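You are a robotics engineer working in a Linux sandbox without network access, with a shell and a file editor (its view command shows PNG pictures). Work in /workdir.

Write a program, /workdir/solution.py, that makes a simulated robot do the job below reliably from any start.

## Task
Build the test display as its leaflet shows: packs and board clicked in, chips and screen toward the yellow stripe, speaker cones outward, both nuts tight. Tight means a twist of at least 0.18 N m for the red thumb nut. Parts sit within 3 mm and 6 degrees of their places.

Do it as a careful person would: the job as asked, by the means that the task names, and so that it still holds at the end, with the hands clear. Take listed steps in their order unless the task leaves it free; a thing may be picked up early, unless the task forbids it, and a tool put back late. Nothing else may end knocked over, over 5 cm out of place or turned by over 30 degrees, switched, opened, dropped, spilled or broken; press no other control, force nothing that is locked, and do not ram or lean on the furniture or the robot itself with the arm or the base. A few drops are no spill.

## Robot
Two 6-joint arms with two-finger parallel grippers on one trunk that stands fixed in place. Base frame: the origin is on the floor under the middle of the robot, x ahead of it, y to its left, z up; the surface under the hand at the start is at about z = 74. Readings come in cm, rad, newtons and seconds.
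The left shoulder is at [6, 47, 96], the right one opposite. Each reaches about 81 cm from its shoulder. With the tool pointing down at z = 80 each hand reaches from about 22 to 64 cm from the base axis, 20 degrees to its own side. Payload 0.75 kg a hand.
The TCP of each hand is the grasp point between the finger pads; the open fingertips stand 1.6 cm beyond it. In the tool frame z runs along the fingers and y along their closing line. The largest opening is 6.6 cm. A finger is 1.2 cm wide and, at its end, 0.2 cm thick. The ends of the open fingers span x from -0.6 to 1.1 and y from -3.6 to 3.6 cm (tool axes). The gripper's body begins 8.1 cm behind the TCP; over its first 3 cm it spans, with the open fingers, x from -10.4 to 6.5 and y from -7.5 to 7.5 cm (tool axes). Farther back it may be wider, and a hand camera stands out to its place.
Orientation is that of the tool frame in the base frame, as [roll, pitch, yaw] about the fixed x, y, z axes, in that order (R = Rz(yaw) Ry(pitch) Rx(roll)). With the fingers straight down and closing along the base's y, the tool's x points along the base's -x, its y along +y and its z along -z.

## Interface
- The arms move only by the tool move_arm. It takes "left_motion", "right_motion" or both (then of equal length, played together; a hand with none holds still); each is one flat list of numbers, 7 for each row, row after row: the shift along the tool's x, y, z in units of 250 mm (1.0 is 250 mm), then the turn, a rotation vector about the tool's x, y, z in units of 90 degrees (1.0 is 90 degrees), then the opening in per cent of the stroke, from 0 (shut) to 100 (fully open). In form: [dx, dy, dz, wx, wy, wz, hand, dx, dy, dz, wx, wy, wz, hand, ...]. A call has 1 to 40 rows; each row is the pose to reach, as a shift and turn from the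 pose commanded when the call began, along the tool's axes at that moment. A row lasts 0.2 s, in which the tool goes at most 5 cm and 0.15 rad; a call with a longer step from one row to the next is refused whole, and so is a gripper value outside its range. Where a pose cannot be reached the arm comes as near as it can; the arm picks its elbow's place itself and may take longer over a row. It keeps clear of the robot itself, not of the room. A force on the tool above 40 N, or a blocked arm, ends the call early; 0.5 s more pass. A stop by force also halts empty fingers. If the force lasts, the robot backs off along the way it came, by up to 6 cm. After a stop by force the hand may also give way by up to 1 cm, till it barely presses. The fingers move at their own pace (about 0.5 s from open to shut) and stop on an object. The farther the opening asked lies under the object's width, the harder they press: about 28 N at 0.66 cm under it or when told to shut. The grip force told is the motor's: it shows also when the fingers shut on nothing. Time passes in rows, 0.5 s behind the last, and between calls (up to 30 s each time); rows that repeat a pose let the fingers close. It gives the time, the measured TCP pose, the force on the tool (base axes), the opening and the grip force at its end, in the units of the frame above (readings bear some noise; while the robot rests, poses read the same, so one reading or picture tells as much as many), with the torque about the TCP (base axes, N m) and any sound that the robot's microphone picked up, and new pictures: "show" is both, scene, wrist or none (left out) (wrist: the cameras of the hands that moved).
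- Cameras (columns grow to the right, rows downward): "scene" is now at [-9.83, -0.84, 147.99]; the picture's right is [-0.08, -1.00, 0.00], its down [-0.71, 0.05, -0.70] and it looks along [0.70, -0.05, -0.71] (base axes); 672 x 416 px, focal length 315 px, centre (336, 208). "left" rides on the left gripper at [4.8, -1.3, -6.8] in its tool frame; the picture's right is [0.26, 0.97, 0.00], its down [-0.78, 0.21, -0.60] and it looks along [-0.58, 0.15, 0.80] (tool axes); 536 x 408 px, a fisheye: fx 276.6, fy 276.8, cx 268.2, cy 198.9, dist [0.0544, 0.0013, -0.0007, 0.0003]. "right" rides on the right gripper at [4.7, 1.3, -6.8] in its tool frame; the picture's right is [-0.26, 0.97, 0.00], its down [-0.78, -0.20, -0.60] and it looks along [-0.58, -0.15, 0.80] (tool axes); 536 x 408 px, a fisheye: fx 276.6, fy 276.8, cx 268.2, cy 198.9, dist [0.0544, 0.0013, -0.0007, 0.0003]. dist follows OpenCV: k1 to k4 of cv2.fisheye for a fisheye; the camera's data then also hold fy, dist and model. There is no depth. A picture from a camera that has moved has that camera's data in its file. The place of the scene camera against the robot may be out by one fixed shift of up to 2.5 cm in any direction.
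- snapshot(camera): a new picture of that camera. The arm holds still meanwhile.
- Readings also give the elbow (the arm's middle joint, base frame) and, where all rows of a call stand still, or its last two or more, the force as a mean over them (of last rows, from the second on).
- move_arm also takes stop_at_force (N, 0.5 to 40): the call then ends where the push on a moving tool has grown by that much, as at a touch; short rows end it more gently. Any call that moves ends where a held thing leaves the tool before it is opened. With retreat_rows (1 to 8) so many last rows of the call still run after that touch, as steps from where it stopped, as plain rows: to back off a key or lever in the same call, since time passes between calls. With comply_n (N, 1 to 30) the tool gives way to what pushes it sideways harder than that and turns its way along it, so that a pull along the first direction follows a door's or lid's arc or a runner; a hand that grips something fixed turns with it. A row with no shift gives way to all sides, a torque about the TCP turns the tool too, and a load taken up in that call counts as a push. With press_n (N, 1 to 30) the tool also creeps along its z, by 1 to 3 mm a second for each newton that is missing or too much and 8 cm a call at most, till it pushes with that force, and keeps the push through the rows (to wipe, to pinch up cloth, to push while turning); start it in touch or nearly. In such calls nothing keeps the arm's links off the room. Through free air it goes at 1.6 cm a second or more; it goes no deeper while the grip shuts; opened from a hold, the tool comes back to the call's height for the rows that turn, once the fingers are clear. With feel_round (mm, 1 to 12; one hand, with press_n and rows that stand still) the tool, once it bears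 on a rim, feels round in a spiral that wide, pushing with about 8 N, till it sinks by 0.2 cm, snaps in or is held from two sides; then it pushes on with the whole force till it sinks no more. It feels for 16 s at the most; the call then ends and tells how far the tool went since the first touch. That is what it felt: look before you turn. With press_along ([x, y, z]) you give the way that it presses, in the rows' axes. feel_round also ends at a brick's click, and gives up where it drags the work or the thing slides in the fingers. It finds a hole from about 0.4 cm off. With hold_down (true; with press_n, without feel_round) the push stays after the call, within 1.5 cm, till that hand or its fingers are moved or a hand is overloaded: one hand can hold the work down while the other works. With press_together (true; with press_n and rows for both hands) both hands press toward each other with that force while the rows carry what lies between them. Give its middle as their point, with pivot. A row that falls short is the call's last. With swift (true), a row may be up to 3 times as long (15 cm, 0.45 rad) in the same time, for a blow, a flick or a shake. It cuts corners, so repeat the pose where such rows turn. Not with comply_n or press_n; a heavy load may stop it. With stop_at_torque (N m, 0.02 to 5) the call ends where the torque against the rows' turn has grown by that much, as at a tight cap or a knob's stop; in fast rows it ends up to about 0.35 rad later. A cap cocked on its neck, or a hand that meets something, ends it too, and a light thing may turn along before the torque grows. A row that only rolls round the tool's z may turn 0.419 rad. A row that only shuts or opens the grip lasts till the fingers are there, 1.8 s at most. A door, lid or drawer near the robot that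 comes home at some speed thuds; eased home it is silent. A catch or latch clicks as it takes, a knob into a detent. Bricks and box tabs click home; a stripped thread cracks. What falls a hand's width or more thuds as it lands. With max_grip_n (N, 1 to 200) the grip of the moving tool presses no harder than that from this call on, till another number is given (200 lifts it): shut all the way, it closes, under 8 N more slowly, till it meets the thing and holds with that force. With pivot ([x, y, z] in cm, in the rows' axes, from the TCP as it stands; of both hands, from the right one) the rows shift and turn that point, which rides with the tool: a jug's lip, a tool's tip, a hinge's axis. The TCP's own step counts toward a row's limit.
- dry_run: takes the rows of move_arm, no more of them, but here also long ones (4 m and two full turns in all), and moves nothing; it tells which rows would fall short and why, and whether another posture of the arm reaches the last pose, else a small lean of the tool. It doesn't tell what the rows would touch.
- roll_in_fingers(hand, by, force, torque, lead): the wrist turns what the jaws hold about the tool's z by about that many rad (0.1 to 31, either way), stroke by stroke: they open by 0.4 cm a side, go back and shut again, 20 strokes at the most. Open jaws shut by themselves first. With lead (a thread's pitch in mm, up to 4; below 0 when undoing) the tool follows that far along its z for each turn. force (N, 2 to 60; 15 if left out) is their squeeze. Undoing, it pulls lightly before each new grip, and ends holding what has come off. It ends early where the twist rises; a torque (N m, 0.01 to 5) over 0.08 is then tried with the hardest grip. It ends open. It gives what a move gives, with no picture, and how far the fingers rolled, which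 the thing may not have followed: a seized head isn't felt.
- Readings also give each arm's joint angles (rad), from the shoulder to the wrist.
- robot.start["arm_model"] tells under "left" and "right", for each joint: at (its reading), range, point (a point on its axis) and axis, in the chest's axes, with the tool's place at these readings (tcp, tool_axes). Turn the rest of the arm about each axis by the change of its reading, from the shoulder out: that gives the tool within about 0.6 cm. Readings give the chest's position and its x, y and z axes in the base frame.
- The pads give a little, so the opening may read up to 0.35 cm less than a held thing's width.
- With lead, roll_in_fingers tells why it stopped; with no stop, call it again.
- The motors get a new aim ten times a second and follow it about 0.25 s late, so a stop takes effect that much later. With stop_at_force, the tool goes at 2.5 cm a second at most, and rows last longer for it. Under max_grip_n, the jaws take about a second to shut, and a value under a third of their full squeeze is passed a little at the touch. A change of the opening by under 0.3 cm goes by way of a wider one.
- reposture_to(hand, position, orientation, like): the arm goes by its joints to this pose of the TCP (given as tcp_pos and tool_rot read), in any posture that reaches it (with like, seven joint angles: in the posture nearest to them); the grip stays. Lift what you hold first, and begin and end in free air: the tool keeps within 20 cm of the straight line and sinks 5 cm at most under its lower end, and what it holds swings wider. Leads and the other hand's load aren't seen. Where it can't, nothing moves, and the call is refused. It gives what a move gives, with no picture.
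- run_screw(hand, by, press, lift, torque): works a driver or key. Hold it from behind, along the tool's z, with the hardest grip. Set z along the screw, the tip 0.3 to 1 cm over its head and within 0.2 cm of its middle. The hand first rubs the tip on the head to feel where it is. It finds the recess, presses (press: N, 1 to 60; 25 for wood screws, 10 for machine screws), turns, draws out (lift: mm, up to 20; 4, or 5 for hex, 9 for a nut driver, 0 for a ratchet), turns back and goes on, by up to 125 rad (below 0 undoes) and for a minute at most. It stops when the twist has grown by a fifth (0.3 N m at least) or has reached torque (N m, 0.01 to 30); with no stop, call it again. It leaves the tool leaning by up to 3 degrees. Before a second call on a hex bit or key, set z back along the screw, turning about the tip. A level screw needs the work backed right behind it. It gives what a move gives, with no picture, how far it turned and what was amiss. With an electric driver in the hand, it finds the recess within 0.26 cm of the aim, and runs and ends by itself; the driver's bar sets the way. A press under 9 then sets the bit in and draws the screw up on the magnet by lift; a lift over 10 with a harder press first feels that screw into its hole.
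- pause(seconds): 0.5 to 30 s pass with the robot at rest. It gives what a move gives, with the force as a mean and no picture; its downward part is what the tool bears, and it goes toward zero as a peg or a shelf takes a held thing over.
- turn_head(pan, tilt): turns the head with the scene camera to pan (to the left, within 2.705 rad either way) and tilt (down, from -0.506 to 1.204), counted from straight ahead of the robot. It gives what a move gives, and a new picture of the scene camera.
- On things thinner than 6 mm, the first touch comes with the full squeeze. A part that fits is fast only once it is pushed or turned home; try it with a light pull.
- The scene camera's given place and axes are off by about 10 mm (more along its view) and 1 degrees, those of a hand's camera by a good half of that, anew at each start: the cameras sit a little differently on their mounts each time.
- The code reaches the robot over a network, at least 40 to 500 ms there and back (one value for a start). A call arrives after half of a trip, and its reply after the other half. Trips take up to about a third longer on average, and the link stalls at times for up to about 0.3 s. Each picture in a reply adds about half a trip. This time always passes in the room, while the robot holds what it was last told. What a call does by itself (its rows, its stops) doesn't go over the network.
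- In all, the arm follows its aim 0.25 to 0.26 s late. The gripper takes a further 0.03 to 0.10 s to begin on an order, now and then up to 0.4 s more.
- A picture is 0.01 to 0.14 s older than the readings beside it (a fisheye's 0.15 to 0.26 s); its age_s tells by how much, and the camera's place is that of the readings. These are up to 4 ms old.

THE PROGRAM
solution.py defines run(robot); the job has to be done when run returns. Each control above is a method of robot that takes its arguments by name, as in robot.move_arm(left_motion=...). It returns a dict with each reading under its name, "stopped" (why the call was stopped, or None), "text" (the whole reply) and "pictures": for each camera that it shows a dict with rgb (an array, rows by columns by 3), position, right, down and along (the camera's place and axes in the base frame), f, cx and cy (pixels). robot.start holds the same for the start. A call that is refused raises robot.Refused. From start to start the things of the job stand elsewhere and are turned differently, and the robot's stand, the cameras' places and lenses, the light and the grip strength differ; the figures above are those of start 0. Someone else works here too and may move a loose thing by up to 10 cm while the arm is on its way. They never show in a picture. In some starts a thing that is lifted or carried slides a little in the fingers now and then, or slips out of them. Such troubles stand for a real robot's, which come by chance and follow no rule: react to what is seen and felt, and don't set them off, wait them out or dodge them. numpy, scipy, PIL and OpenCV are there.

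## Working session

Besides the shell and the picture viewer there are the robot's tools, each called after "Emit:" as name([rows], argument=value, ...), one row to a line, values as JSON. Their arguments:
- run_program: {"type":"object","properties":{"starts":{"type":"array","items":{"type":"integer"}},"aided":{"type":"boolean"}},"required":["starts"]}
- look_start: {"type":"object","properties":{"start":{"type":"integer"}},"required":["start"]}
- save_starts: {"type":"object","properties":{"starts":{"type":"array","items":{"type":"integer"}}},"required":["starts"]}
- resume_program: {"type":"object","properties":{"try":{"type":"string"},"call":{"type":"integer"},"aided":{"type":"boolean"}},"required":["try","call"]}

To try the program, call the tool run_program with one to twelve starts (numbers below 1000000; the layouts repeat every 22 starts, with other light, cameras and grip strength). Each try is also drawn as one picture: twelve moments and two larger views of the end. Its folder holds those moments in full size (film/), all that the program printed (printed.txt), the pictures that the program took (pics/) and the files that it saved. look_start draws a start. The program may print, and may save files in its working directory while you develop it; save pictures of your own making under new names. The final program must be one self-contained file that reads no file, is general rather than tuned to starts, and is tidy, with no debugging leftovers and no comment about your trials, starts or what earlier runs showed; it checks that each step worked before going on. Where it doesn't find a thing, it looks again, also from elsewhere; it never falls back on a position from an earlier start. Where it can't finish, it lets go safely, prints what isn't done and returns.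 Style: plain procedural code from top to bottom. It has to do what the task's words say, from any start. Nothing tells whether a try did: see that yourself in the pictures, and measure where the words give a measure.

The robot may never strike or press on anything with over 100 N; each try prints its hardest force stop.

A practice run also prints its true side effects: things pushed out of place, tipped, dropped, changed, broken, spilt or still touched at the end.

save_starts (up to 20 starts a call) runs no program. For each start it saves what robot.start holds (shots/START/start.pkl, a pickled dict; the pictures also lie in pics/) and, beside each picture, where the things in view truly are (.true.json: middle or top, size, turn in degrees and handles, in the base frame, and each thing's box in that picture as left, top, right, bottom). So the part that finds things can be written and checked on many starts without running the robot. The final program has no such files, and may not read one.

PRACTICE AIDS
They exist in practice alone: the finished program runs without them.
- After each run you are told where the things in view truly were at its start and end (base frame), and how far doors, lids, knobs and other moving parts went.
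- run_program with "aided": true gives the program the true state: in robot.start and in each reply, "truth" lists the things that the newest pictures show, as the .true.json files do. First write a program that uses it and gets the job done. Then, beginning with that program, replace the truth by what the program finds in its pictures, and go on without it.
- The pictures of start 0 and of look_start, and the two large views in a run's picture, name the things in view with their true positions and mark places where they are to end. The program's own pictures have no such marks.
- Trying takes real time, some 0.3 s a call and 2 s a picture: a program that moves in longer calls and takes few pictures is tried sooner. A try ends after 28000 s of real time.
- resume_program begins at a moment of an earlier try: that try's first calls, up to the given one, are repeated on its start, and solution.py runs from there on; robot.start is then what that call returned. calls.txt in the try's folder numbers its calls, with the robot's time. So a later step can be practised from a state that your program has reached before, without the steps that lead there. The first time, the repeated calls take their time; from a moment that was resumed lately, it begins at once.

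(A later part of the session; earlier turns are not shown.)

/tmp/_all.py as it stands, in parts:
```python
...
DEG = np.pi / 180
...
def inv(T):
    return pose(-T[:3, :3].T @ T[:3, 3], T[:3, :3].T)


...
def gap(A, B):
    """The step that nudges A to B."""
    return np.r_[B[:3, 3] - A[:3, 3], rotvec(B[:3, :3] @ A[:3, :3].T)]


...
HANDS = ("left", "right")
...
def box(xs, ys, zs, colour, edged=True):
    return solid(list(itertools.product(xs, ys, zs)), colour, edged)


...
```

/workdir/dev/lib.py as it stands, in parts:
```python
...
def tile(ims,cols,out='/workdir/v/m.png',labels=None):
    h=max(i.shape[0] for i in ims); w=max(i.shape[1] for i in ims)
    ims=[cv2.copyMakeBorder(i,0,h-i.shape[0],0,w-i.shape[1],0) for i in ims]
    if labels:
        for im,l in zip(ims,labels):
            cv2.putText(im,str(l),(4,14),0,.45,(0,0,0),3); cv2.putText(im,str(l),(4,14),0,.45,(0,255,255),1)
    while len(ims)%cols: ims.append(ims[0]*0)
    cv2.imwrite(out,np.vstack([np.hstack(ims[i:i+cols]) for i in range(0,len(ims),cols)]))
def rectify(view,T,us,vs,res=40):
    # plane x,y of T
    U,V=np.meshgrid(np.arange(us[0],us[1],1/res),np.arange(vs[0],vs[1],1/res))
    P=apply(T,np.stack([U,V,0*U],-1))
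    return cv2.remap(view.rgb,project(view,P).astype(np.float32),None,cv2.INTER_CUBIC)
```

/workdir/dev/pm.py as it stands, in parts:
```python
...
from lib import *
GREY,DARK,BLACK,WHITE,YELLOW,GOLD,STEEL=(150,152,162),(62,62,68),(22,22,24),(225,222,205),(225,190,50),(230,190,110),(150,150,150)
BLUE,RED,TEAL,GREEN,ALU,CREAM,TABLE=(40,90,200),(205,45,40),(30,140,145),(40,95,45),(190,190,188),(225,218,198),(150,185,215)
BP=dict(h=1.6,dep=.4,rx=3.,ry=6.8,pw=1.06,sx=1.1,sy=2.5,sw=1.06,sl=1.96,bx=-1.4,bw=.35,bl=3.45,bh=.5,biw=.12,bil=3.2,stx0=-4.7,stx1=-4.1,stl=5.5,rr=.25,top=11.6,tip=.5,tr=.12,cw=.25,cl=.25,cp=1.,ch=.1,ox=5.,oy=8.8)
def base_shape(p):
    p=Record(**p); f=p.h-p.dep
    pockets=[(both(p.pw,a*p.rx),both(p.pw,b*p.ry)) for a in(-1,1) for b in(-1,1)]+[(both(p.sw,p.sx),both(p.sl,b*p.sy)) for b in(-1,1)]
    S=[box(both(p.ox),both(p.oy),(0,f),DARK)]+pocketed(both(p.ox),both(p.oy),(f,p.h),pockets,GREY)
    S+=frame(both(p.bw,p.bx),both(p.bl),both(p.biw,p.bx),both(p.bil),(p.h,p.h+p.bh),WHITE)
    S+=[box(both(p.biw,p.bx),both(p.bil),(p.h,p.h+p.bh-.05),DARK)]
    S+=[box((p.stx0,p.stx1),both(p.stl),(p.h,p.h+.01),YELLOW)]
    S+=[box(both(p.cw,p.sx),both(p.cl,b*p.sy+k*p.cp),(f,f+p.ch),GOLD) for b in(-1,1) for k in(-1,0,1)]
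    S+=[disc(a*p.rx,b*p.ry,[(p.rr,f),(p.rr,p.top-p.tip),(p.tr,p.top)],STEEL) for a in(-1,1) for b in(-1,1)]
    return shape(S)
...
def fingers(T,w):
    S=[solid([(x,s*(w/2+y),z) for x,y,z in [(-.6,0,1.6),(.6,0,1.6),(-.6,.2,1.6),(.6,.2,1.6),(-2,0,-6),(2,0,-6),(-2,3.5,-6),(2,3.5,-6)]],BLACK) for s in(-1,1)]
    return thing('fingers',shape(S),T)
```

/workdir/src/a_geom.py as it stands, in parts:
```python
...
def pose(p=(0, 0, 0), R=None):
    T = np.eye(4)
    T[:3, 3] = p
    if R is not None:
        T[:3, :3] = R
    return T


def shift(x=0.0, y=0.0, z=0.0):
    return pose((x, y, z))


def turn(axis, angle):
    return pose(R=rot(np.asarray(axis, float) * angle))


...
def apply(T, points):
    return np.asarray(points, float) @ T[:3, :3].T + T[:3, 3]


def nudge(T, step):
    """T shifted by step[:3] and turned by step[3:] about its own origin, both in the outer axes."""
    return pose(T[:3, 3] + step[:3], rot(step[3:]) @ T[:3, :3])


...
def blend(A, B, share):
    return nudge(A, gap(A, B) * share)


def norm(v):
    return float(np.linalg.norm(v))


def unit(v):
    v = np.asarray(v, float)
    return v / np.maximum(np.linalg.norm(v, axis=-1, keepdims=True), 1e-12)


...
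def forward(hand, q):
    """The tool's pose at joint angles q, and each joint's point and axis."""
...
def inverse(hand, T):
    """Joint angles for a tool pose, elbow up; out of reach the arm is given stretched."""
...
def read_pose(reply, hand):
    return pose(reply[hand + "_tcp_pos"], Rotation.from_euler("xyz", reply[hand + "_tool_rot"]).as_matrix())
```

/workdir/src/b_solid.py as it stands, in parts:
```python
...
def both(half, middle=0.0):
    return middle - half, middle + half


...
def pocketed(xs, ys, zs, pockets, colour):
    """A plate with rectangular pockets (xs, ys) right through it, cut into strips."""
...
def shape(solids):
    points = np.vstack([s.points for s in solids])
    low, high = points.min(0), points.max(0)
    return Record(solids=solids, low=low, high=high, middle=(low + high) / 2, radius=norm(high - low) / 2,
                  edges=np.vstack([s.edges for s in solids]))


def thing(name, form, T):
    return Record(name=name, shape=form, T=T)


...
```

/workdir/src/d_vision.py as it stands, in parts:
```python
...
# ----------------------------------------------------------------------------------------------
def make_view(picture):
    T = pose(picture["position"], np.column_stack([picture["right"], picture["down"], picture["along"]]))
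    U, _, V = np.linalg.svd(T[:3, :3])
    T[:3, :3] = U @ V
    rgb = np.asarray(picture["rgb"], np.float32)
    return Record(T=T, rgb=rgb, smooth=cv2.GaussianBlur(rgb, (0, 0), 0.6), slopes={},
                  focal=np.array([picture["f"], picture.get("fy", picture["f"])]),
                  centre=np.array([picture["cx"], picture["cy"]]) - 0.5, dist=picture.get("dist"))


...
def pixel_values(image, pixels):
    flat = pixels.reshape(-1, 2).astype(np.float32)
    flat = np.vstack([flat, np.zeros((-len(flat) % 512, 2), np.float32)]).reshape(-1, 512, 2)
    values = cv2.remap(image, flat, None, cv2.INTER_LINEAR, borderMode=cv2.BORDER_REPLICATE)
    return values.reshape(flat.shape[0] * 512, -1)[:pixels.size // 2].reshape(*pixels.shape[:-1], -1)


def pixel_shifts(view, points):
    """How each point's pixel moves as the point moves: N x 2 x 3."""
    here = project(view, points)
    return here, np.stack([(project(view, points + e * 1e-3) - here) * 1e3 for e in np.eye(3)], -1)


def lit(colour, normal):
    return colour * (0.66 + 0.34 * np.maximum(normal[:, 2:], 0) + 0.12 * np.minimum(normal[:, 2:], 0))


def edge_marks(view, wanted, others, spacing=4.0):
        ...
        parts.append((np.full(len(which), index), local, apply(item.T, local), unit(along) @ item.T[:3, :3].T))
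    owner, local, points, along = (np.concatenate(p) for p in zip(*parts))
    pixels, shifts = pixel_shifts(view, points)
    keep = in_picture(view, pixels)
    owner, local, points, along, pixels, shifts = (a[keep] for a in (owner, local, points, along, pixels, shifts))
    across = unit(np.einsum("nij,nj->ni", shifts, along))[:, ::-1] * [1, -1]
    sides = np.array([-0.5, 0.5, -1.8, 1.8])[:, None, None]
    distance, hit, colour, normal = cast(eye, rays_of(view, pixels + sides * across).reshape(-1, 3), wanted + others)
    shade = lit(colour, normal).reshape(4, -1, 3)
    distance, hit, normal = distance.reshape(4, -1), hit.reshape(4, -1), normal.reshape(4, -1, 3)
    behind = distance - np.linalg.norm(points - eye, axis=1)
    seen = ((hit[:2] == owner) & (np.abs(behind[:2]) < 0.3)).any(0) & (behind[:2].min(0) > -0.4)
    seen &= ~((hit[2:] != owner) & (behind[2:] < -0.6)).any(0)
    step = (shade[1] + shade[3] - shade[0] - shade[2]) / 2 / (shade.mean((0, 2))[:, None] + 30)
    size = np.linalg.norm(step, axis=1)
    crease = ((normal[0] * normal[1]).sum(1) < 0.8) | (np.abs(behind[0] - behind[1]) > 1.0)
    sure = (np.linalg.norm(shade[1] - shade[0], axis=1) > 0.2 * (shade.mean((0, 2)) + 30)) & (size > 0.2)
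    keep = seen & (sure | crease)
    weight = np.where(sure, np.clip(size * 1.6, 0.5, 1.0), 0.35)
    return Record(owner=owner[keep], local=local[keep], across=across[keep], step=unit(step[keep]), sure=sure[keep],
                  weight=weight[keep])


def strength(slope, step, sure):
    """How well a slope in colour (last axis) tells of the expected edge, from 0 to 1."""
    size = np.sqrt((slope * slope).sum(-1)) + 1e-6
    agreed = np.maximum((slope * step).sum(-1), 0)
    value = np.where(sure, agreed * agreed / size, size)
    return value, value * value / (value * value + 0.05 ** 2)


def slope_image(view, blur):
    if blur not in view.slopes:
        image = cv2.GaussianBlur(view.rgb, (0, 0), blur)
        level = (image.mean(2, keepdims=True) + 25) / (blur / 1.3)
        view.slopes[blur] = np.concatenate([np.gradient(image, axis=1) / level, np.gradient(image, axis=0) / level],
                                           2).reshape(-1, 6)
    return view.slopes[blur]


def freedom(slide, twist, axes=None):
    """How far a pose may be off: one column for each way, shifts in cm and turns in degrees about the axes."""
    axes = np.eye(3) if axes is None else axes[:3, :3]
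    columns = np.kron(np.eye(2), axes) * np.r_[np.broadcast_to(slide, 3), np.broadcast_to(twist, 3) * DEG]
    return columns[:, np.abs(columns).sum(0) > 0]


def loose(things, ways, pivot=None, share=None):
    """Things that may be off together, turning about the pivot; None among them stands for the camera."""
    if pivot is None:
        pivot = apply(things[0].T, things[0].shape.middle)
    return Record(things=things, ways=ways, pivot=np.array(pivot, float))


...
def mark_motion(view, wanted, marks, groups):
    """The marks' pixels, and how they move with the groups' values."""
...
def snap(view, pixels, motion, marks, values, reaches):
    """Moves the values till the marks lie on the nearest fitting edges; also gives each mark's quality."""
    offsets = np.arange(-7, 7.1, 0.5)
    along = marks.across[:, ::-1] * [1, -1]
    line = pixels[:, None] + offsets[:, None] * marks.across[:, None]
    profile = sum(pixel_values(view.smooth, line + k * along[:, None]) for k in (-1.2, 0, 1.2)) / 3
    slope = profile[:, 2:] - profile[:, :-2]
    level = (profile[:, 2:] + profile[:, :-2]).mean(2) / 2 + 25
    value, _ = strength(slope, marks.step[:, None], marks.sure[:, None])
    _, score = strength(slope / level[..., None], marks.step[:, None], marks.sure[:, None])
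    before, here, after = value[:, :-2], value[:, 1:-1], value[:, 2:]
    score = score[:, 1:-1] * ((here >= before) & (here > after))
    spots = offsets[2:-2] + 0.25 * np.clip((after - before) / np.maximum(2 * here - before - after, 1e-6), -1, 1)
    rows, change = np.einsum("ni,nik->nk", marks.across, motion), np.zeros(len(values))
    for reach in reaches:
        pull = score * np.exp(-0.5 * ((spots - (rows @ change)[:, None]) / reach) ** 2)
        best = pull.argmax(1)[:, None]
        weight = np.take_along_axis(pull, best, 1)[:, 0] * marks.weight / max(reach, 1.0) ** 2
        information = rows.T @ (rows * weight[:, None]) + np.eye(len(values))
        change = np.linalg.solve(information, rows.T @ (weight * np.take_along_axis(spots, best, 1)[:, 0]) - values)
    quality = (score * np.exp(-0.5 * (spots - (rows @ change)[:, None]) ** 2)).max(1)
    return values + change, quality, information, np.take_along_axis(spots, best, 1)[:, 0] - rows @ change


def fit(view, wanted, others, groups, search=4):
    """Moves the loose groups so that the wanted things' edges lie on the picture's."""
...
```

View /workdir/v/m.png

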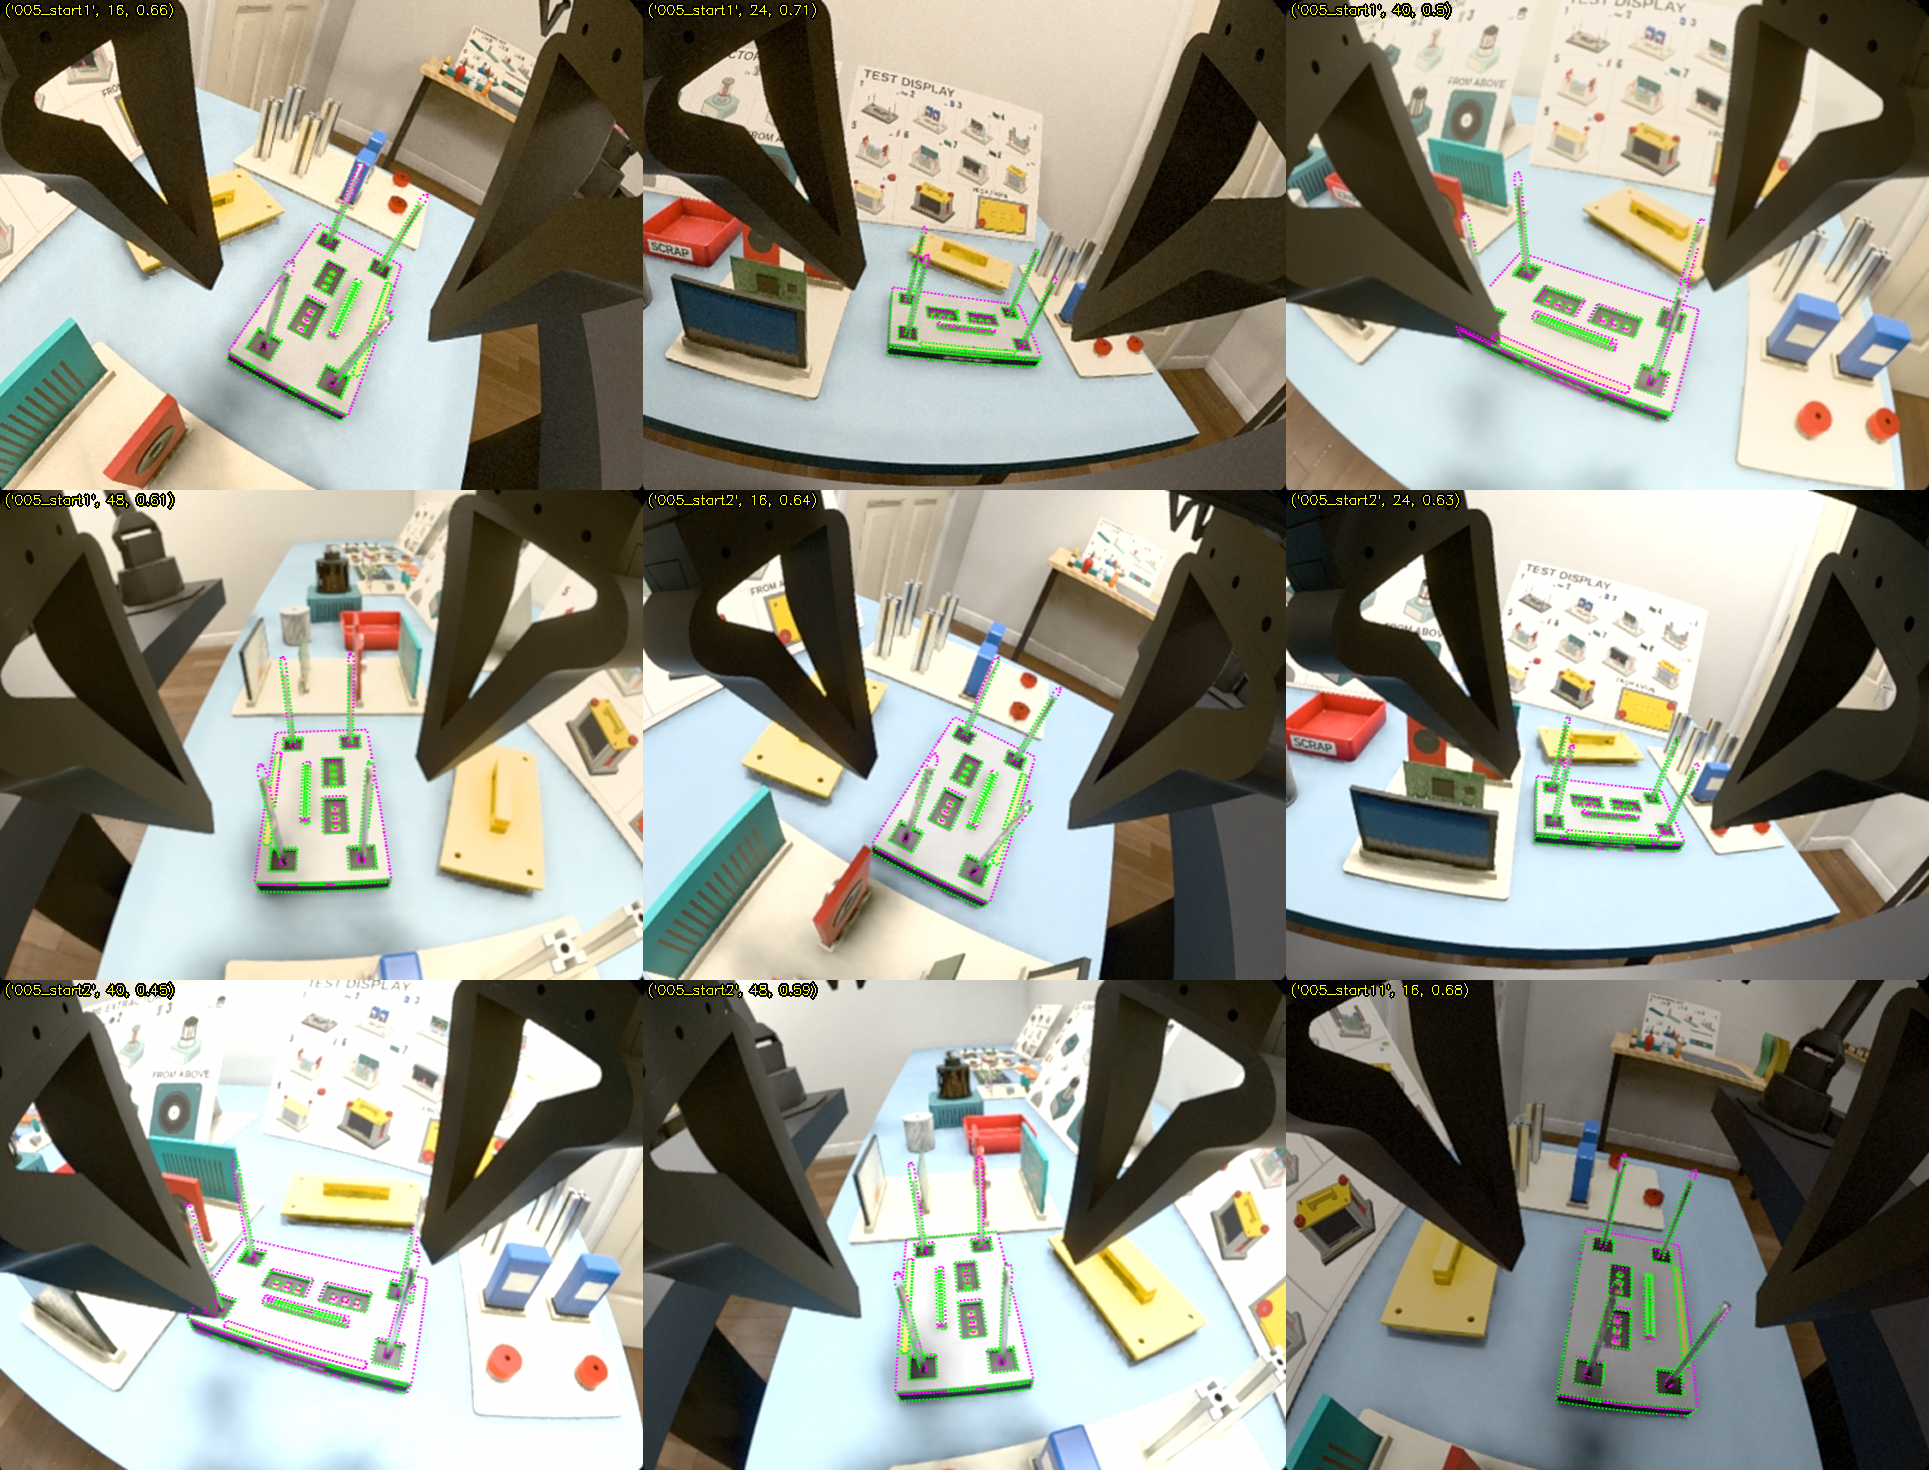

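```bash
cd /workdir; python3 - <<'EOF'
import re
s=open('src/d_vision.py').read()
s=s.replace('''    rgb = np.asarray(picture["rgb"], np.float32)
    return Record(T=T, rgb=rgb, smooth=cv2.GaussianBlur(rgb, (0, 0), 0.6), slopes={},''','''    rgb = np.asarray(picture["rgb"], np.float32)
    return Record(T=T, rgb=rgb, smooth=cv2.GaussianBlur(rgb @ OPPONENT, (0, 0), 0.6), slopes={},''')
s=s.replace('''def make_view(picture):''','''OPPONENT = np.float32([[0.5, 1.0, 0.5], [0.9, -1.0, 0.5], [0.2, 0.0, -1.0]])  # brightness, red, yellow
OPPONENT[:, 1:] *= 1.5
WHITENESS = 1.6


def make_view(picture):''')
s=s.replace('''    shade = lit(colour, normal).reshape(4, -1, 3)''','''    shade = (lit(colour, normal) @ OPPONENT).reshape(4, -1, 3)
    level = shade[..., 0].mean(0) / WHITENESS + 30''')
s=s.replace("/ 2 / (shade.mean((0, 2))[:, None] + 30)","/ 2 / level[:, None]").replace("> 0.2 * (shade.mean((0, 2)) + 30))","> 0.2 * level)")
s=s.replace('''        image = cv2.GaussianBlur(view.rgb, (0, 0), blur)
        level = (image.mean(2, keepdims=True) + 25) / (blur / 1.3)''','''        image = cv2.GaussianBlur(view.smooth, (0, 0), blur)
        level = (image[..., :1] / WHITENESS + 25) / (blur / 1.3)''')
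s=s.replace("level = (profile[:, 2:] + profile[:, :-2]).mean(2) / 2 + 25","level = (profile[:, 2:, 0] + profile[:, :-2, 0]) / 2 / WHITENESS + 25")
open('src/d_vision.py','w').write(s)
EOF
cat > dev/ba.py <<'EOF'
from pm import *
def pts(form): return np.vstack([s.points for s in form.solids])
def bundle(builder,P,names,obs,iters=3,prior=.15,verbose=True,bias=True):
    """obs: list of fn(form)->(view,wanted,others,groups,indices of wanted having the form)"""
    P=dict(P); B0=dict(P)
    for it in range(iters):
        form=builder(P); X=pts(form)
        dX=np.stack([(pts(builder({**P,n:P[n]+1e-3}))-X)*1e3 for n in names],-1)
        E=form.edges; 
        off=np.cumsum([0]+[len(s.points) for s in form.solids]); ia=[];ib=[]
        for s,o in zip(form.solids,off):
            if len(s.edges):
                ia+=list(o+np.linalg.norm(s.edges[:,None,:3]-s.points,axis=2).argmin(1)); ib+=list(o+np.linalg.norm(s.edges[:,None,3:6]-s.points,axis=2).argmin(1))
        ia=np.array(ia);ib=np.array(ib); K=len(names)+1
        H=np.eye(K)/prior**2; g=np.r_[[(B0[n]-P[n])/prior**2 for n in names],0]; sc=[];rms=[]
        for ob in obs:
            v,wanted,others,groups=ob(form)
            res=fit(v,wanted,others,groups,search=0)
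            if res.score<.3: continue
            m=res.marks; px,mot=mark_motion(v,wanted,m,groups); A=np.einsum('ni,nik->nk',m.across,mot)
            Bm=np.zeros((len(px),K))
            for k,w in enumerate(wanted):
                if w.shape is not form: continue
                sel=np.flatnonzero(m.owner==k); loc=m.local[sel]
                d=E[:,3:6]-E[:,:3]; t=np.clip(((loc[:,None]-E[:,:3])*d).sum(2)/(d*d).sum(1),0,1)
                e=np.linalg.norm(loc[:,None]-E[:,:3]-t[...,None]*d,axis=2).argmin(1); t=t[np.arange(len(e)),e]
                dl=dX[ia[e]]*(1-t)[:,None,None]+dX[ib[e]]*t[:,None,None]
                _,sh=pixel_shifts(v,apply(w.T,loc))
                Bm[sel,:-1]=np.einsum('ni,nij,jk,nkp->np',m.across[sel],sh,w.T[:3,:3],dl)
            if bias: Bm[:,-1]=-m.step[:,0]*m.sure
            w=m.weight*np.exp(-.5*(res.misses/(1.5 if it<iters-1 else 1.))**2)*(res.quality>.02)
            Haa=A.T@(A*w[:,None])+np.eye(A.shape[1]); Hab=A.T@(Bm*w[:,None]); S=np.linalg.solve(Haa,Hab)
            H+=Bm.T@(Bm*w[:,None])-Hab.T@S; g+=Bm.T@(w*res.misses)-S.T@(A.T@(w*res.misses))
            sc.append(res.score); rms.append(np.sqrt(np.average(res.misses**2,weights=w)))
        x=np.linalg.solve(H,g); sd=np.sqrt(np.diag(np.linalg.inv(H)))
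        for n,d in zip(names,x): P[n]+=d
        if verbose and it==iters-1 or verbose>1: print('n',len(sc),'score %.3f rms %.2f bias %.2f'%(np.mean(sc),np.mean(rms),x[-1]),' '.join('%s=%.3f(%d)'%(n,P[n],s*1000) for n,s in zip(names,sd)))
    return P
EOF
cat > dev/t2.py <<'EOF'
from ba import *
poses=pickle.load(open('baseposes.pkl','rb')); Ls={}; obs=[]; V=[]
for run,i,h,T,sc in poses:
    if run not in Ls: Ls[run]=pickle.load(open(f'/workdir/runs/{run}/log.pkl','rb'))
    L=Ls[run]; r=L[i][2]; v=make_view(r['pictures'][h]); T0=v.T; v.T=T
    b=[x for x in L[0][2]['truth'] if x['name']=='display base'][0]['centre']
    f=fingers(T@inv(T0)@read_pose(r,h),6.6)
    def ob(form,v=v,b=b,f=f): return v,[thing('b',form,shift(b[0],b[1],74))],[f,table],[loose([v,f],freedom(3,10),f.T[:3,3])]
    obs.append(ob); V.append((run,i,h,v,b))
P=bundle(base_shape,BP,[k for k in BP if k not in('ry',)],obs,4,verbose=2)
pickle.dump([(run,i,h,v.T,0) for run,i,h,v,b in V],open('baseposes.pkl','wb'))
ims=[np.median([rectify(v,shift(b[0],b[1],74+z),(-6,6),(-10,10),40) for run,i,h,v,b in V],0) for z in (P['h'],P['h']-P['dep'])]
ims+=[np.median([rectify(v,shift(b[0]+3,b[1]-6.8,74)@turn(EY,-np.pi/2)@turn(EX,a),(0,12.5),(-2,2),60) for run,i,h,v,b in V if abs((unit(v.T[:3,3]-[b[0]+3,b[1]-6.8,82]))@rot(EZ*a)@EX)>.6],0) for a in(0,np.pi/2)]
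tile([i[...,::-1].clip(0,255).astype(np.uint8) for i in ims[:2]]+[np.vstack(ims[2:])[...,::-1].clip(0,255).astype(np.uint8)],3)
EOF
cd dev; time python3 t2.py
```

```text
n 96 score 0.650 rms 0.72 bias -0.03 h=1.573(5) dep=0.281(3) rx=2.998(1) pw=1.017(1) sx=1.095(1) sy=2.584(1) sw=1.021(1) sl=1.922(2) bx=-1.402(1) bw=0.387(2) bl=3.333(6) bh=0.603(3) biw=0.109(1) bil=3.041(10) stx0=-4.742(2) stx1=-4.165(2) stl=5.431(5) rr=0.223(1) top=11.568(12) tip=0.327(31) tr=0.114(5) cw=0.349(2) cl=0.274(2) cp=0.999(3) ch=-0.208(6) ox=4.992(1) oy=8.775(2)
n 96 score 0.719 rms 0.59 bias -0.06 h=1.563(5) dep=0.150(2) rx=2.996(1) pw=1.002(1) sx=1.095(1) sy=2.600(2) sw=1.005(1) sl=1.906(2) bx=-1.402(1) bw=0.397(1) bl=3.315(5) bh=0.642(3) biw=0.107(1) bil=3.002(7) stx0=-4.745(1) stx1=-4.169(2) stl=5.426(5) rr=0.215(1) top=11.537(11) tip=0.322(31) tr=0.116(6) cw=0.250(150) cl=0.250(150) cp=1.000(150) ch=0.100(150) ox=4.992(1) oy=8.764(2)
n 96 score 0.725 rms 0.56 bias -0.12 h=1.568(5) dep=0.016(2) rx=2.995(1) pw=0.984(1) sx=1.084(1) sy=2.597(1) sw=0.988(1) sl=1.886(2) bx=-1.403(1) bw=0.405(1) bl=3.313(4) bh=0.655(3) biw=0.100(1) bil=2.985(7) stx0=-4.751(1) stx1=-4.171(2) stl=5.423(5) rr=0.209(1) top=11.516(11) tip=0.306(32) tr=0.119(5) cw=0.341(3) cl=0.299(2) cp=1.003(3) ch=-0.258(8) ox=4.984(1) oy=8.752(2)
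n 96 score 0.754 rms 0.40 bias -0.10 h=1.561(5) dep=-0.002(2) rx=2.995(1) pw=0.983(1) sx=1.087(1) sy=2.599(2) sw=0.987(1) sl=1.885(2) bx=-1.403(1) bw=0.403(1) bl=3.311(5) bh=0.654(3) biw=0.102(1) bil=2.983(8) stx0=-4.751(1) stx1=-4.170(2) stl=5.423(5) rr=0.211(1) top=11.480(12) tip=0.311(38) tr=0.118(6) cw=0.250(150) cl=0.250(150) cp=1.000(150) ch=0.100(150) ox=4.981(1) oy=8.748(1)
real	0m43.456s
user	0m40.796s
sys	0m3.494s
```

View /workdir/v/m.png

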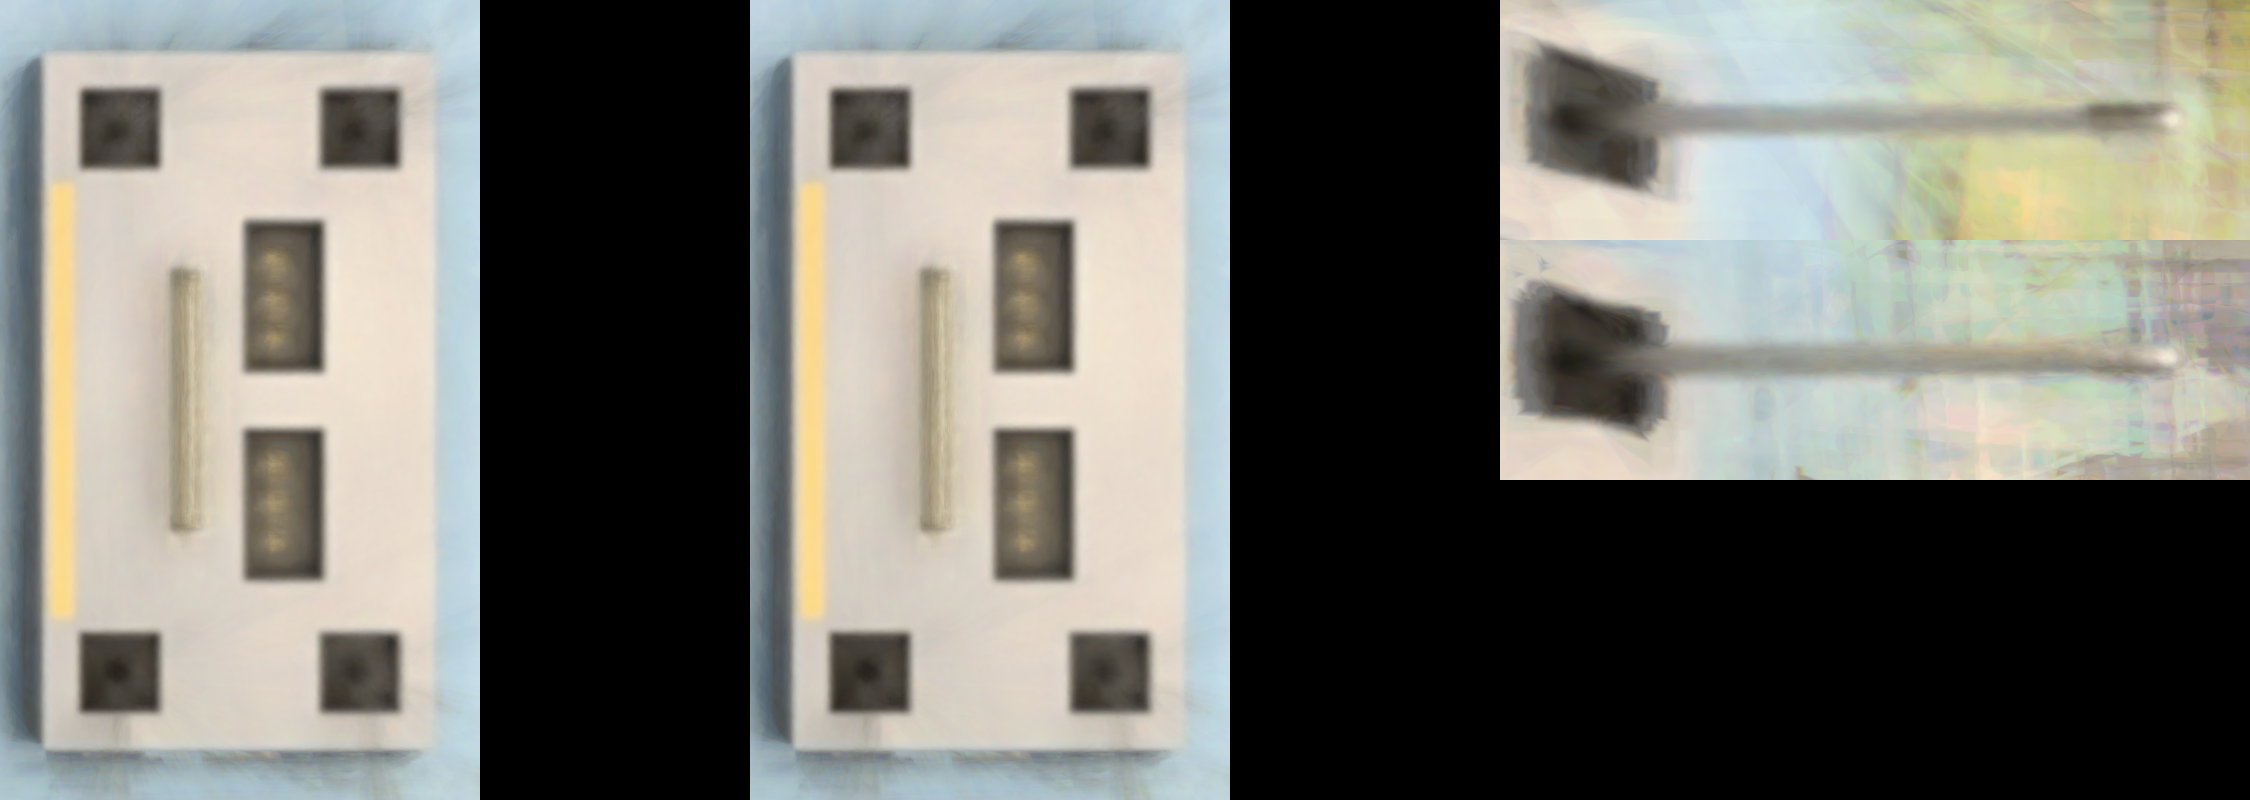

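```bash
cd /workdir/dev; python3 - <<'EOF'
s=open('pm.py').read()
s=s.replace("S=[box(both(p.ox),both(p.oy),(0,f),DARK)]+pocketed(both(p.ox),both(p.oy),(f,p.h),pockets,GREY)","S=[box(both(p.ox),both(p.oy),(0,f),DARK)]+pocketed(both(p.ox),both(p.oy),(f,p.h-.004),pockets,DARK)+pocketed(both(p.ox),both(p.oy),(p.h-.004,p.h),pockets,GREY)")
s=s.replace("(150,152,162),(62,62,68)","(172,172,178),(70,70,72)")
import re
s=re.sub(r"BP=dict\(.*\)","BP=dict(h=1.6,dep=.5,rx=3.,ry=6.8,pw=1.03,sx=1.1,sy=2.6,sw=1.03,sl=1.93,bx=-1.4,bw=.4,bl=3.32,bh=.65,biw=.11,bil=3.,stx0=-4.75,stx1=-4.15,stl=5.42,rr=.22,top=11.55,tip=.3,tr=.12,cw=.3,cl=.25,cp=1.,ch=.1,ox=5.,oy=8.8)",s)
open('pm.py','w').write(s)
s=open('t2.py').read()
s=s[:s.index('P=bundle')]+'''
for g in (1.,2.2):
  for run,i,h,v,b in V: v.smooth=cv2.GaussianBlur((255*(v.rgb/255)**g)@OPPONENT,(0,0),.6)
  for k in range(0,96,16):
    print(g,V[k][0],V[k][2],'mean',int(V[k][3].rgb.mean()),end=' ')
    bundle(base_shape,BP,['h','dep','pw','sw','sl','bw','bh','biw','rr','top','ch','ox','oy'],obs[k:k+16],3,verbose=1,bias=False)
'''
open('t3.py','w').write(s)
EOF
time python3 t3.py | sed 's/([0-9]*)//g'
```

```text
1.0 005_start1 left mean 112 n 16 score 0.841 rms 0.33 bias 0.00 h=1.652 dep=0.501 pw=1.006 sw=1.009 sl=1.906 bw=0.390 bh=0.665 biw=0.112 rr=0.227 top=11.561 ch=0.023 ox=4.928 oy=8.726
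1.0 005_start1 right mean 126 n 16 score 0.780 rms 0.35 bias 0.00 h=1.600 dep=0.510 pw=0.992 sw=0.997 sl=1.895 bw=0.392 bh=0.660 biw=0.118 rr=0.220 top=11.502 ch=0.048 ox=4.946 oy=8.741
1.0 005_start2 left mean 127 n 16 score 0.818 rms 0.34 bias 0.00 h=1.664 dep=0.508 pw=1.001 sw=1.004 sl=1.900 bw=0.404 bh=0.682 biw=0.110 rr=0.215 top=11.554 ch=0.047 ox=4.925 oy=8.732
1.0 005_start2 right mean 146 n 16 score 0.773 rms 0.37 bias 0.00 h=1.633 dep=0.523 pw=0.992 sw=0.995 sl=1.890 bw=0.396 bh=0.645 biw=0.105 rr=0.207 top=11.522 ch=0.054 ox=4.948 oy=8.735
1.0 005_start11 left mean 83 n 16 score 0.826 rms 0.36 bias 0.00 h=1.686 dep=0.493 pw=1.000 sw=1.007 sl=1.904 bw=0.383 bh=0.666 biw=0.118 rr=0.225 top=11.617 ch=0.013 ox=4.930 oy=8.734
1.0 005_start11 right mean 128 n 16 score 0.832 rms 0.35 bias 0.00 h=1.616 dep=0.464 pw=1.004 sw=1.008 sl=1.910 bw=0.382 bh=0.674 biw=0.115 rr=0.231 top=11.503 ch=0.100 ox=4.938 oy=8.730
2.2 005_start1 left mean 112 n 16 score 0.865 rms 0.36 bias 0.00 h=1.842 dep=0.535 pw=1.031 sw=1.032 sl=1.928 bw=0.387 bh=0.684 biw=0.118 rr=0.240 top=11.754 ch=0.047 ox=4.878 oy=8.707
2.2 005_start1 right mean 126 n 16 score 0.832 rms 0.37 bias 0.00 h=1.870 dep=0.556 pw=1.025 sw=1.024 sl=1.921 bw=0.389 bh=0.681 biw=0.123 rr=0.234 top=11.786 ch=0.073 ox=4.885 oy=8.706
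2.2 005_start2 left mean 127 n 16 score 0.857 rms 0.36 bias 0.00 h=1.976 dep=0.557 pw=1.030 sw=1.033 sl=1.927 bw=0.406 bh=0.689 biw=0.114 rr=0.228 top=11.885 ch=0.074 ox=4.885 oy=8.703
2.2 005_start2 right mean 146 n 16 score 0.820 rms 0.38 bias 0.00 h=1.882 dep=0.567 pw=1.019 sw=1.017 sl=1.913 bw=0.396 bh=0.644 biw=0.110 rr=0.216 top=11.735 ch=0.078 ox=4.922 oy=8.712
2.2 005_start11 left mean 83 n 16 score 0.821 rms 0.39 bias 0.00 h=2.007 dep=0.539 pw=1.031 sw=1.036 sl=1.932 bw=0.380 bh=0.668 biw=0.125 rr=0.240 top=11.909 ch=0.037 ox=4.893 oy=8.715
2.2 005_start11 right mean 128 n 16 score 0.861 rms 0.37 bias 0.00 h=1.742 dep=0.506 pw=1.032 sw=1.030 sl=1.934 bw=0.379 bh=0.673 biw=0.126 rr=0.243 top=11.615 ch=0.022 ox=4.923 oy=8.712
real	1m11.634s
user	1m8.568s
sys	0m3.038s
```

```bash
cd /workdir; python3 - <<'EOF'
s=open('src/d_vision.py').read()
s=s.replace('''    return Record(T=T, rgb=rgb, smooth=cv2.GaussianBlur(rgb @ OPPONENT, (0, 0), 0.6), slopes={},''','''    return Record(T=T, rgb=rgb, light=cv2.GaussianBlur((rgb / 255) ** 2.2, (0, 0), 0.6), slopes={},''')
s=s.replace("image = cv2.GaussianBlur(view.smooth, (0, 0), blur)","image = cv2.GaussianBlur(view.rgb @ OPPONENT, (0, 0), blur)")
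s=s.replace('''    profile = sum(pixel_values(view.smooth, line + k * along[:, None]) for k in (-1.2, 0, 1.2)) / 3
    slope = profile[:, 2:] - profile[:, :-2]
''','''    light = sum(pixel_values(view.light, line + k * along[:, None]) for k in (-1.2, 0, 1.2)) / 3
    profile = 255 * light ** 0.4545 @ OPPONENT
    slope = profile[:, 2:] - profile[:, :-2]
''')
s=s.replace("value, _ = strength(slope, marks.step[:, None], marks.sure[:, None])","value, _ = strength(255 * (light[:, 2:] - light[:, :-2]) @ OPPONENT, marks.step[:, None], marks.sure[:, None])")
open('src/d_vision.py','w').write(s)
s=open('dev/pm.py').read()
s=s.replace("S=[box(both(p.ox),both(p.oy),(0,f),DARK)]","S=[box(both(5),both(8.8),(0,f),DARK)]")
import re
s=re.sub(r"BP=dict\(.*\)","BP=dict(h=1.7,dep=.5,rx=3.,ry=6.8,pw=1.03,sx=1.1,sy=2.6,sw=1.03,sl=1.93,bx=-1.4,bw=.4,bl=3.32,bh=.68,biw=.12,bil=3.,stx0=-4.75,stx1=-4.15,stl=5.42,rr=.24,top=11.6,tip=.3,tr=.12,cw=.3,cl=.25,cp=1.,ch=.05,ox=4.9,oy=8.7)",s)
open('dev/pm.py','w').write(s)
s=open('dev/t2.py').read()
s=s[:s.index('P=bundle')]+'''
P=bundle(base_shape,BP,[k for k in BP if k not in('ry','h')],obs,3,verbose=1)
pickle.dump([(run,i,h,v.T,0) for run,i,h,v,b in V],open('baseposes.pkl','wb'))
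'''
open('dev/t2.py','w').write(s)
EOF
cd dev; python3 t2.py
cat > t4.py <<'EOF'
from lib import *
from scipy.optimize import least_squares
poses=pickle.load(open('baseposes.pkl','rb'))
def grav(h,q):
    T,P,A=forward(h,q); ms=[(.8,(P[1]+P[2])/2,1),(.9,(P[2]+P[3])/2,2),(.9,P[3]+T[:3,2]*8,4)]
    return np.array([sum(np.cross(c-P[j],[0,0,-9.8*m])@A[j]/100 for m,c,k in ms if k>=min(j,4)) for j in range(6)])
for run in ['005_start1','005_start2','005_start11']:
  L=pickle.load(open(f'/workdir/runs/{run}/log.pkl','rb'))
  for h in HANDS:
    D=[]
    for rn,i,hh,T,_ in poses:
        if rn==run and hh==h:
            r=L[i][2]; Tt=read_pose(r,h); C=inv(Tt)@make_view(r['pictures'][h]).T; q=inverse(h,Tt); qp=inverse(h,read_pose(L[i-1][2],h))
            D.append((q,C,T,grav(h,q),np.sign(q-qp),Tt))
    C=blend(D[0][1],D[5][1],.5)
    def resid(x,mode):
        out=[]
        for q,_,T,g,s,Tt in D:
            dq=x[:6]*.03+(x[12:18]*g*.005 if mode>=1 else 0)+(x[18:24]*s*.005 if mode>=2 else 0)
            M=forward(h,q+dq)[0]@nudge(C,x[6:12]*np.r_[.4,.4,.4,.01,.01,.01])
            if mode>=3: M=pose(x[24:27]*.3)@M
            X=inv(C)
            e=gap(M@X,T@X); out+=list(e/np.r_[.05,.05,.05,.003,.003,.003])
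        return np.r_[out,x]
    for mode in (0,1,2,3):
        f=least_squares(resid,np.zeros(27),args=(mode,)); e=f.fun[:-27].reshape(-1,6)*np.r_[.5,.5,.5,.003/DEG,.003/DEG,.003/DEG]
        print(run,h,mode,'rms mm/deg',e.std(0),*(['\n  off deg',f.x[:6]*.03/DEG,'mount',f.x[6:9]*4,f.x[9:12]*.01/DEG,'\n  flex mrad/Nm',f.x[12:18]*5,'lash mrad',f.x[18:24]*5,f.x[24:]*3] if mode==3 else []))
print(C)
EOF
python3 t4.py
```

```text
n 96 score 0.769 rms 0.42 bias -0.13 dep=0.425(3) rx=3.002(0) pw=1.016(1) sx=1.093(1) sy=2.602(1) sw=1.013(1) sl=1.915(1) bx=-1.409(1) bw=0.399(2) bl=3.316(5) bh=0.691(3) biw=0.106(1) bil=2.986(7) stx0=-4.799(1) stx1=-4.169(1) stl=5.433(4) rr=0.223(1) top=11.537(9) tip=0.083(23) tr=0.166(5) cw=0.331(2) cl=0.245(2) cp=0.999(2) ch=-0.050(5) ox=4.874(1) oy=8.714(1)
005_start1 left 0 rms mm/deg [0.37 0.43 0.57 0.09 0.15 0.07]
005_start1 left 1 rms mm/deg [0.37 0.44 0.56 0.09 0.15 0.07]
005_start1 left 2 rms mm/deg [0.37 0.42 0.55 0.09 0.15 0.06]
005_start1 left 3 rms mm/deg [0.35 0.42 0.54 0.09 0.15 0.06] 
  off deg [ 0.77  0.83 -0.52 -1.95 -0.13  0.43] mount [ 0.35 -0.1  -2.94] [-0.13  0.18 -0.05] 
  flex mrad/Nm [ 0.   -0.43  0.62  3.09 -1.21  0.  ] lash mrad [-0.17  0.03 -0.64 -0.06 -0.48 -0.18] [-0.   -0.36  1.47]
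005_start1 right 0 rms mm/deg [1.02 1.12 0.93 0.17 0.2  0.11]
005_start1 right 1 rms mm/deg [0.86 0.91 0.49 0.21 0.21 0.1 ]
005_start1 right 2 rms mm/deg [0.79 0.86 0.5  0.23 0.22 0.11]
005_start1 right 3 rms mm/deg [0.28 0.33 0.55 0.13 0.12 0.07] 
  off deg [ 0.37  0.41  0.37 -1.95  1.96  0.44] mount [-0.11  0.47 -4.01] [0.17 0.04 0.04] 
  flex mrad/Nm [-0.   -0.31 -1.42  3.81  2.57  0.  ] lash mrad [ 0.01 -0.13 -0.65 -0.31 -0.75 -0.24] [6.29 2.14 2.11]
005_start2 left 0 rms mm/deg [0.46 0.41 0.86 0.08 0.15 0.09]
005_start2 left 1 rms mm/deg [0.45 0.43 0.84 0.07 0.15 0.09]
005_start2 left 2 rms mm/deg [0.45 0.4  0.83 0.08 0.15 0.08]
005_start2 left 3 rms mm/deg [0.4  0.32 0.84 0.09 0.15 0.07] 
  off deg [ 0.58  0.47 -0.52 -1.03 -0.14 -1.8 ] mount [  3.94   1.27 -10.25] [0.07 0.1  0.16] 
  flex mrad/Nm [-0.   -0.48  3.07  1.98  0.21  0.  ] lash mrad [-0.13 -0.01 -0.32  0.2  -0.42 -0.68] [2.08 1.02 0.54]
005_start2 right 0 rms mm/deg [0.45 0.38 0.68 0.16 0.1  0.09]
005_start2 right 1 rms mm/deg [0.45 0.39 0.68 0.15 0.09 0.09]
005_start2 right 2 rms mm/deg [0.45 0.31 0.63 0.16 0.09 0.09]
005_start2 right 3 rms mm/deg [0.46 0.31 0.62 0.16 0.09 0.09] 
  off deg [ 0.07  0.18  0.26 -0.19  0.13  3.05] mount [ 0.45  1.19 -1.92] [0.05 0.02 0.32] 
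  flex mrad/Nm [-0.   -0.05 -2.32  4.11  1.61  0.  ] lash mrad [ 0.44 -0.04 -0.61  0.1  -0.65  0.46] [-0.29 -0.6   1.11]
005_start11 left 0 rms mm/deg [0.89 0.64 0.63 0.12 0.27 0.07]
005_start11 left 1 rms mm/deg [0.89 0.57 0.61 0.13 0.26 0.08]
005_start11 left 2 rms mm/deg [0.92 0.52 0.56 0.14 0.25 0.08]
005_start11 left 3 rms mm/deg [0.49 0.27 0.49 0.12 0.15 0.08] 
  off deg [ 0.34  0.03  0.36 -1.5  -2.6   0.96] mount [-2.69  8.34  5.54] [-0.6  -0.22 -0.24] 
  flex mrad/Nm [-0.    0.42 -0.38  2.02 -1.58  0.  ] lash mrad [-0.3  -0.26 -0.35 -0.36 -0.14  0.46] [-8.1  -3.78  0.27]
005_start11 right 0 rms mm/deg [0.49 0.99 1.1  0.13 0.23 0.05]
005_start11 right 1 rms mm/deg [0.49 0.89 0.95 0.18 0.16 0.08]
005_start11 right 2 rms mm/deg [0.55 0.79 0.92 0.18 0.17 0.07]
005_start11 right 3 rms mm/deg [0.27 0.27 0.88 0.13 0.15 0.07] 
  off deg [-0.29  0.51 -0.35  1.07  1.3   1.31] mount [ 0.79 -0.57  0.07] [-0.02 -0.41  0.16] 
  flex mrad/Nm [-0.   -0.41  1.33 -5.15 -0.06 -0.  ] lash mrad [-0.42  0.47  0.19  0.15  0.24 -0.05] [ 4.97 -2.27 -1.2 ]
[[-0.26 -0.77 -0.58  4.88]
 [ 0.97 -0.21 -0.15  1.25]
 [-0.   -0.6   0.8  -6.72]
 [ 0.    0.    0.    1.  ]]
```

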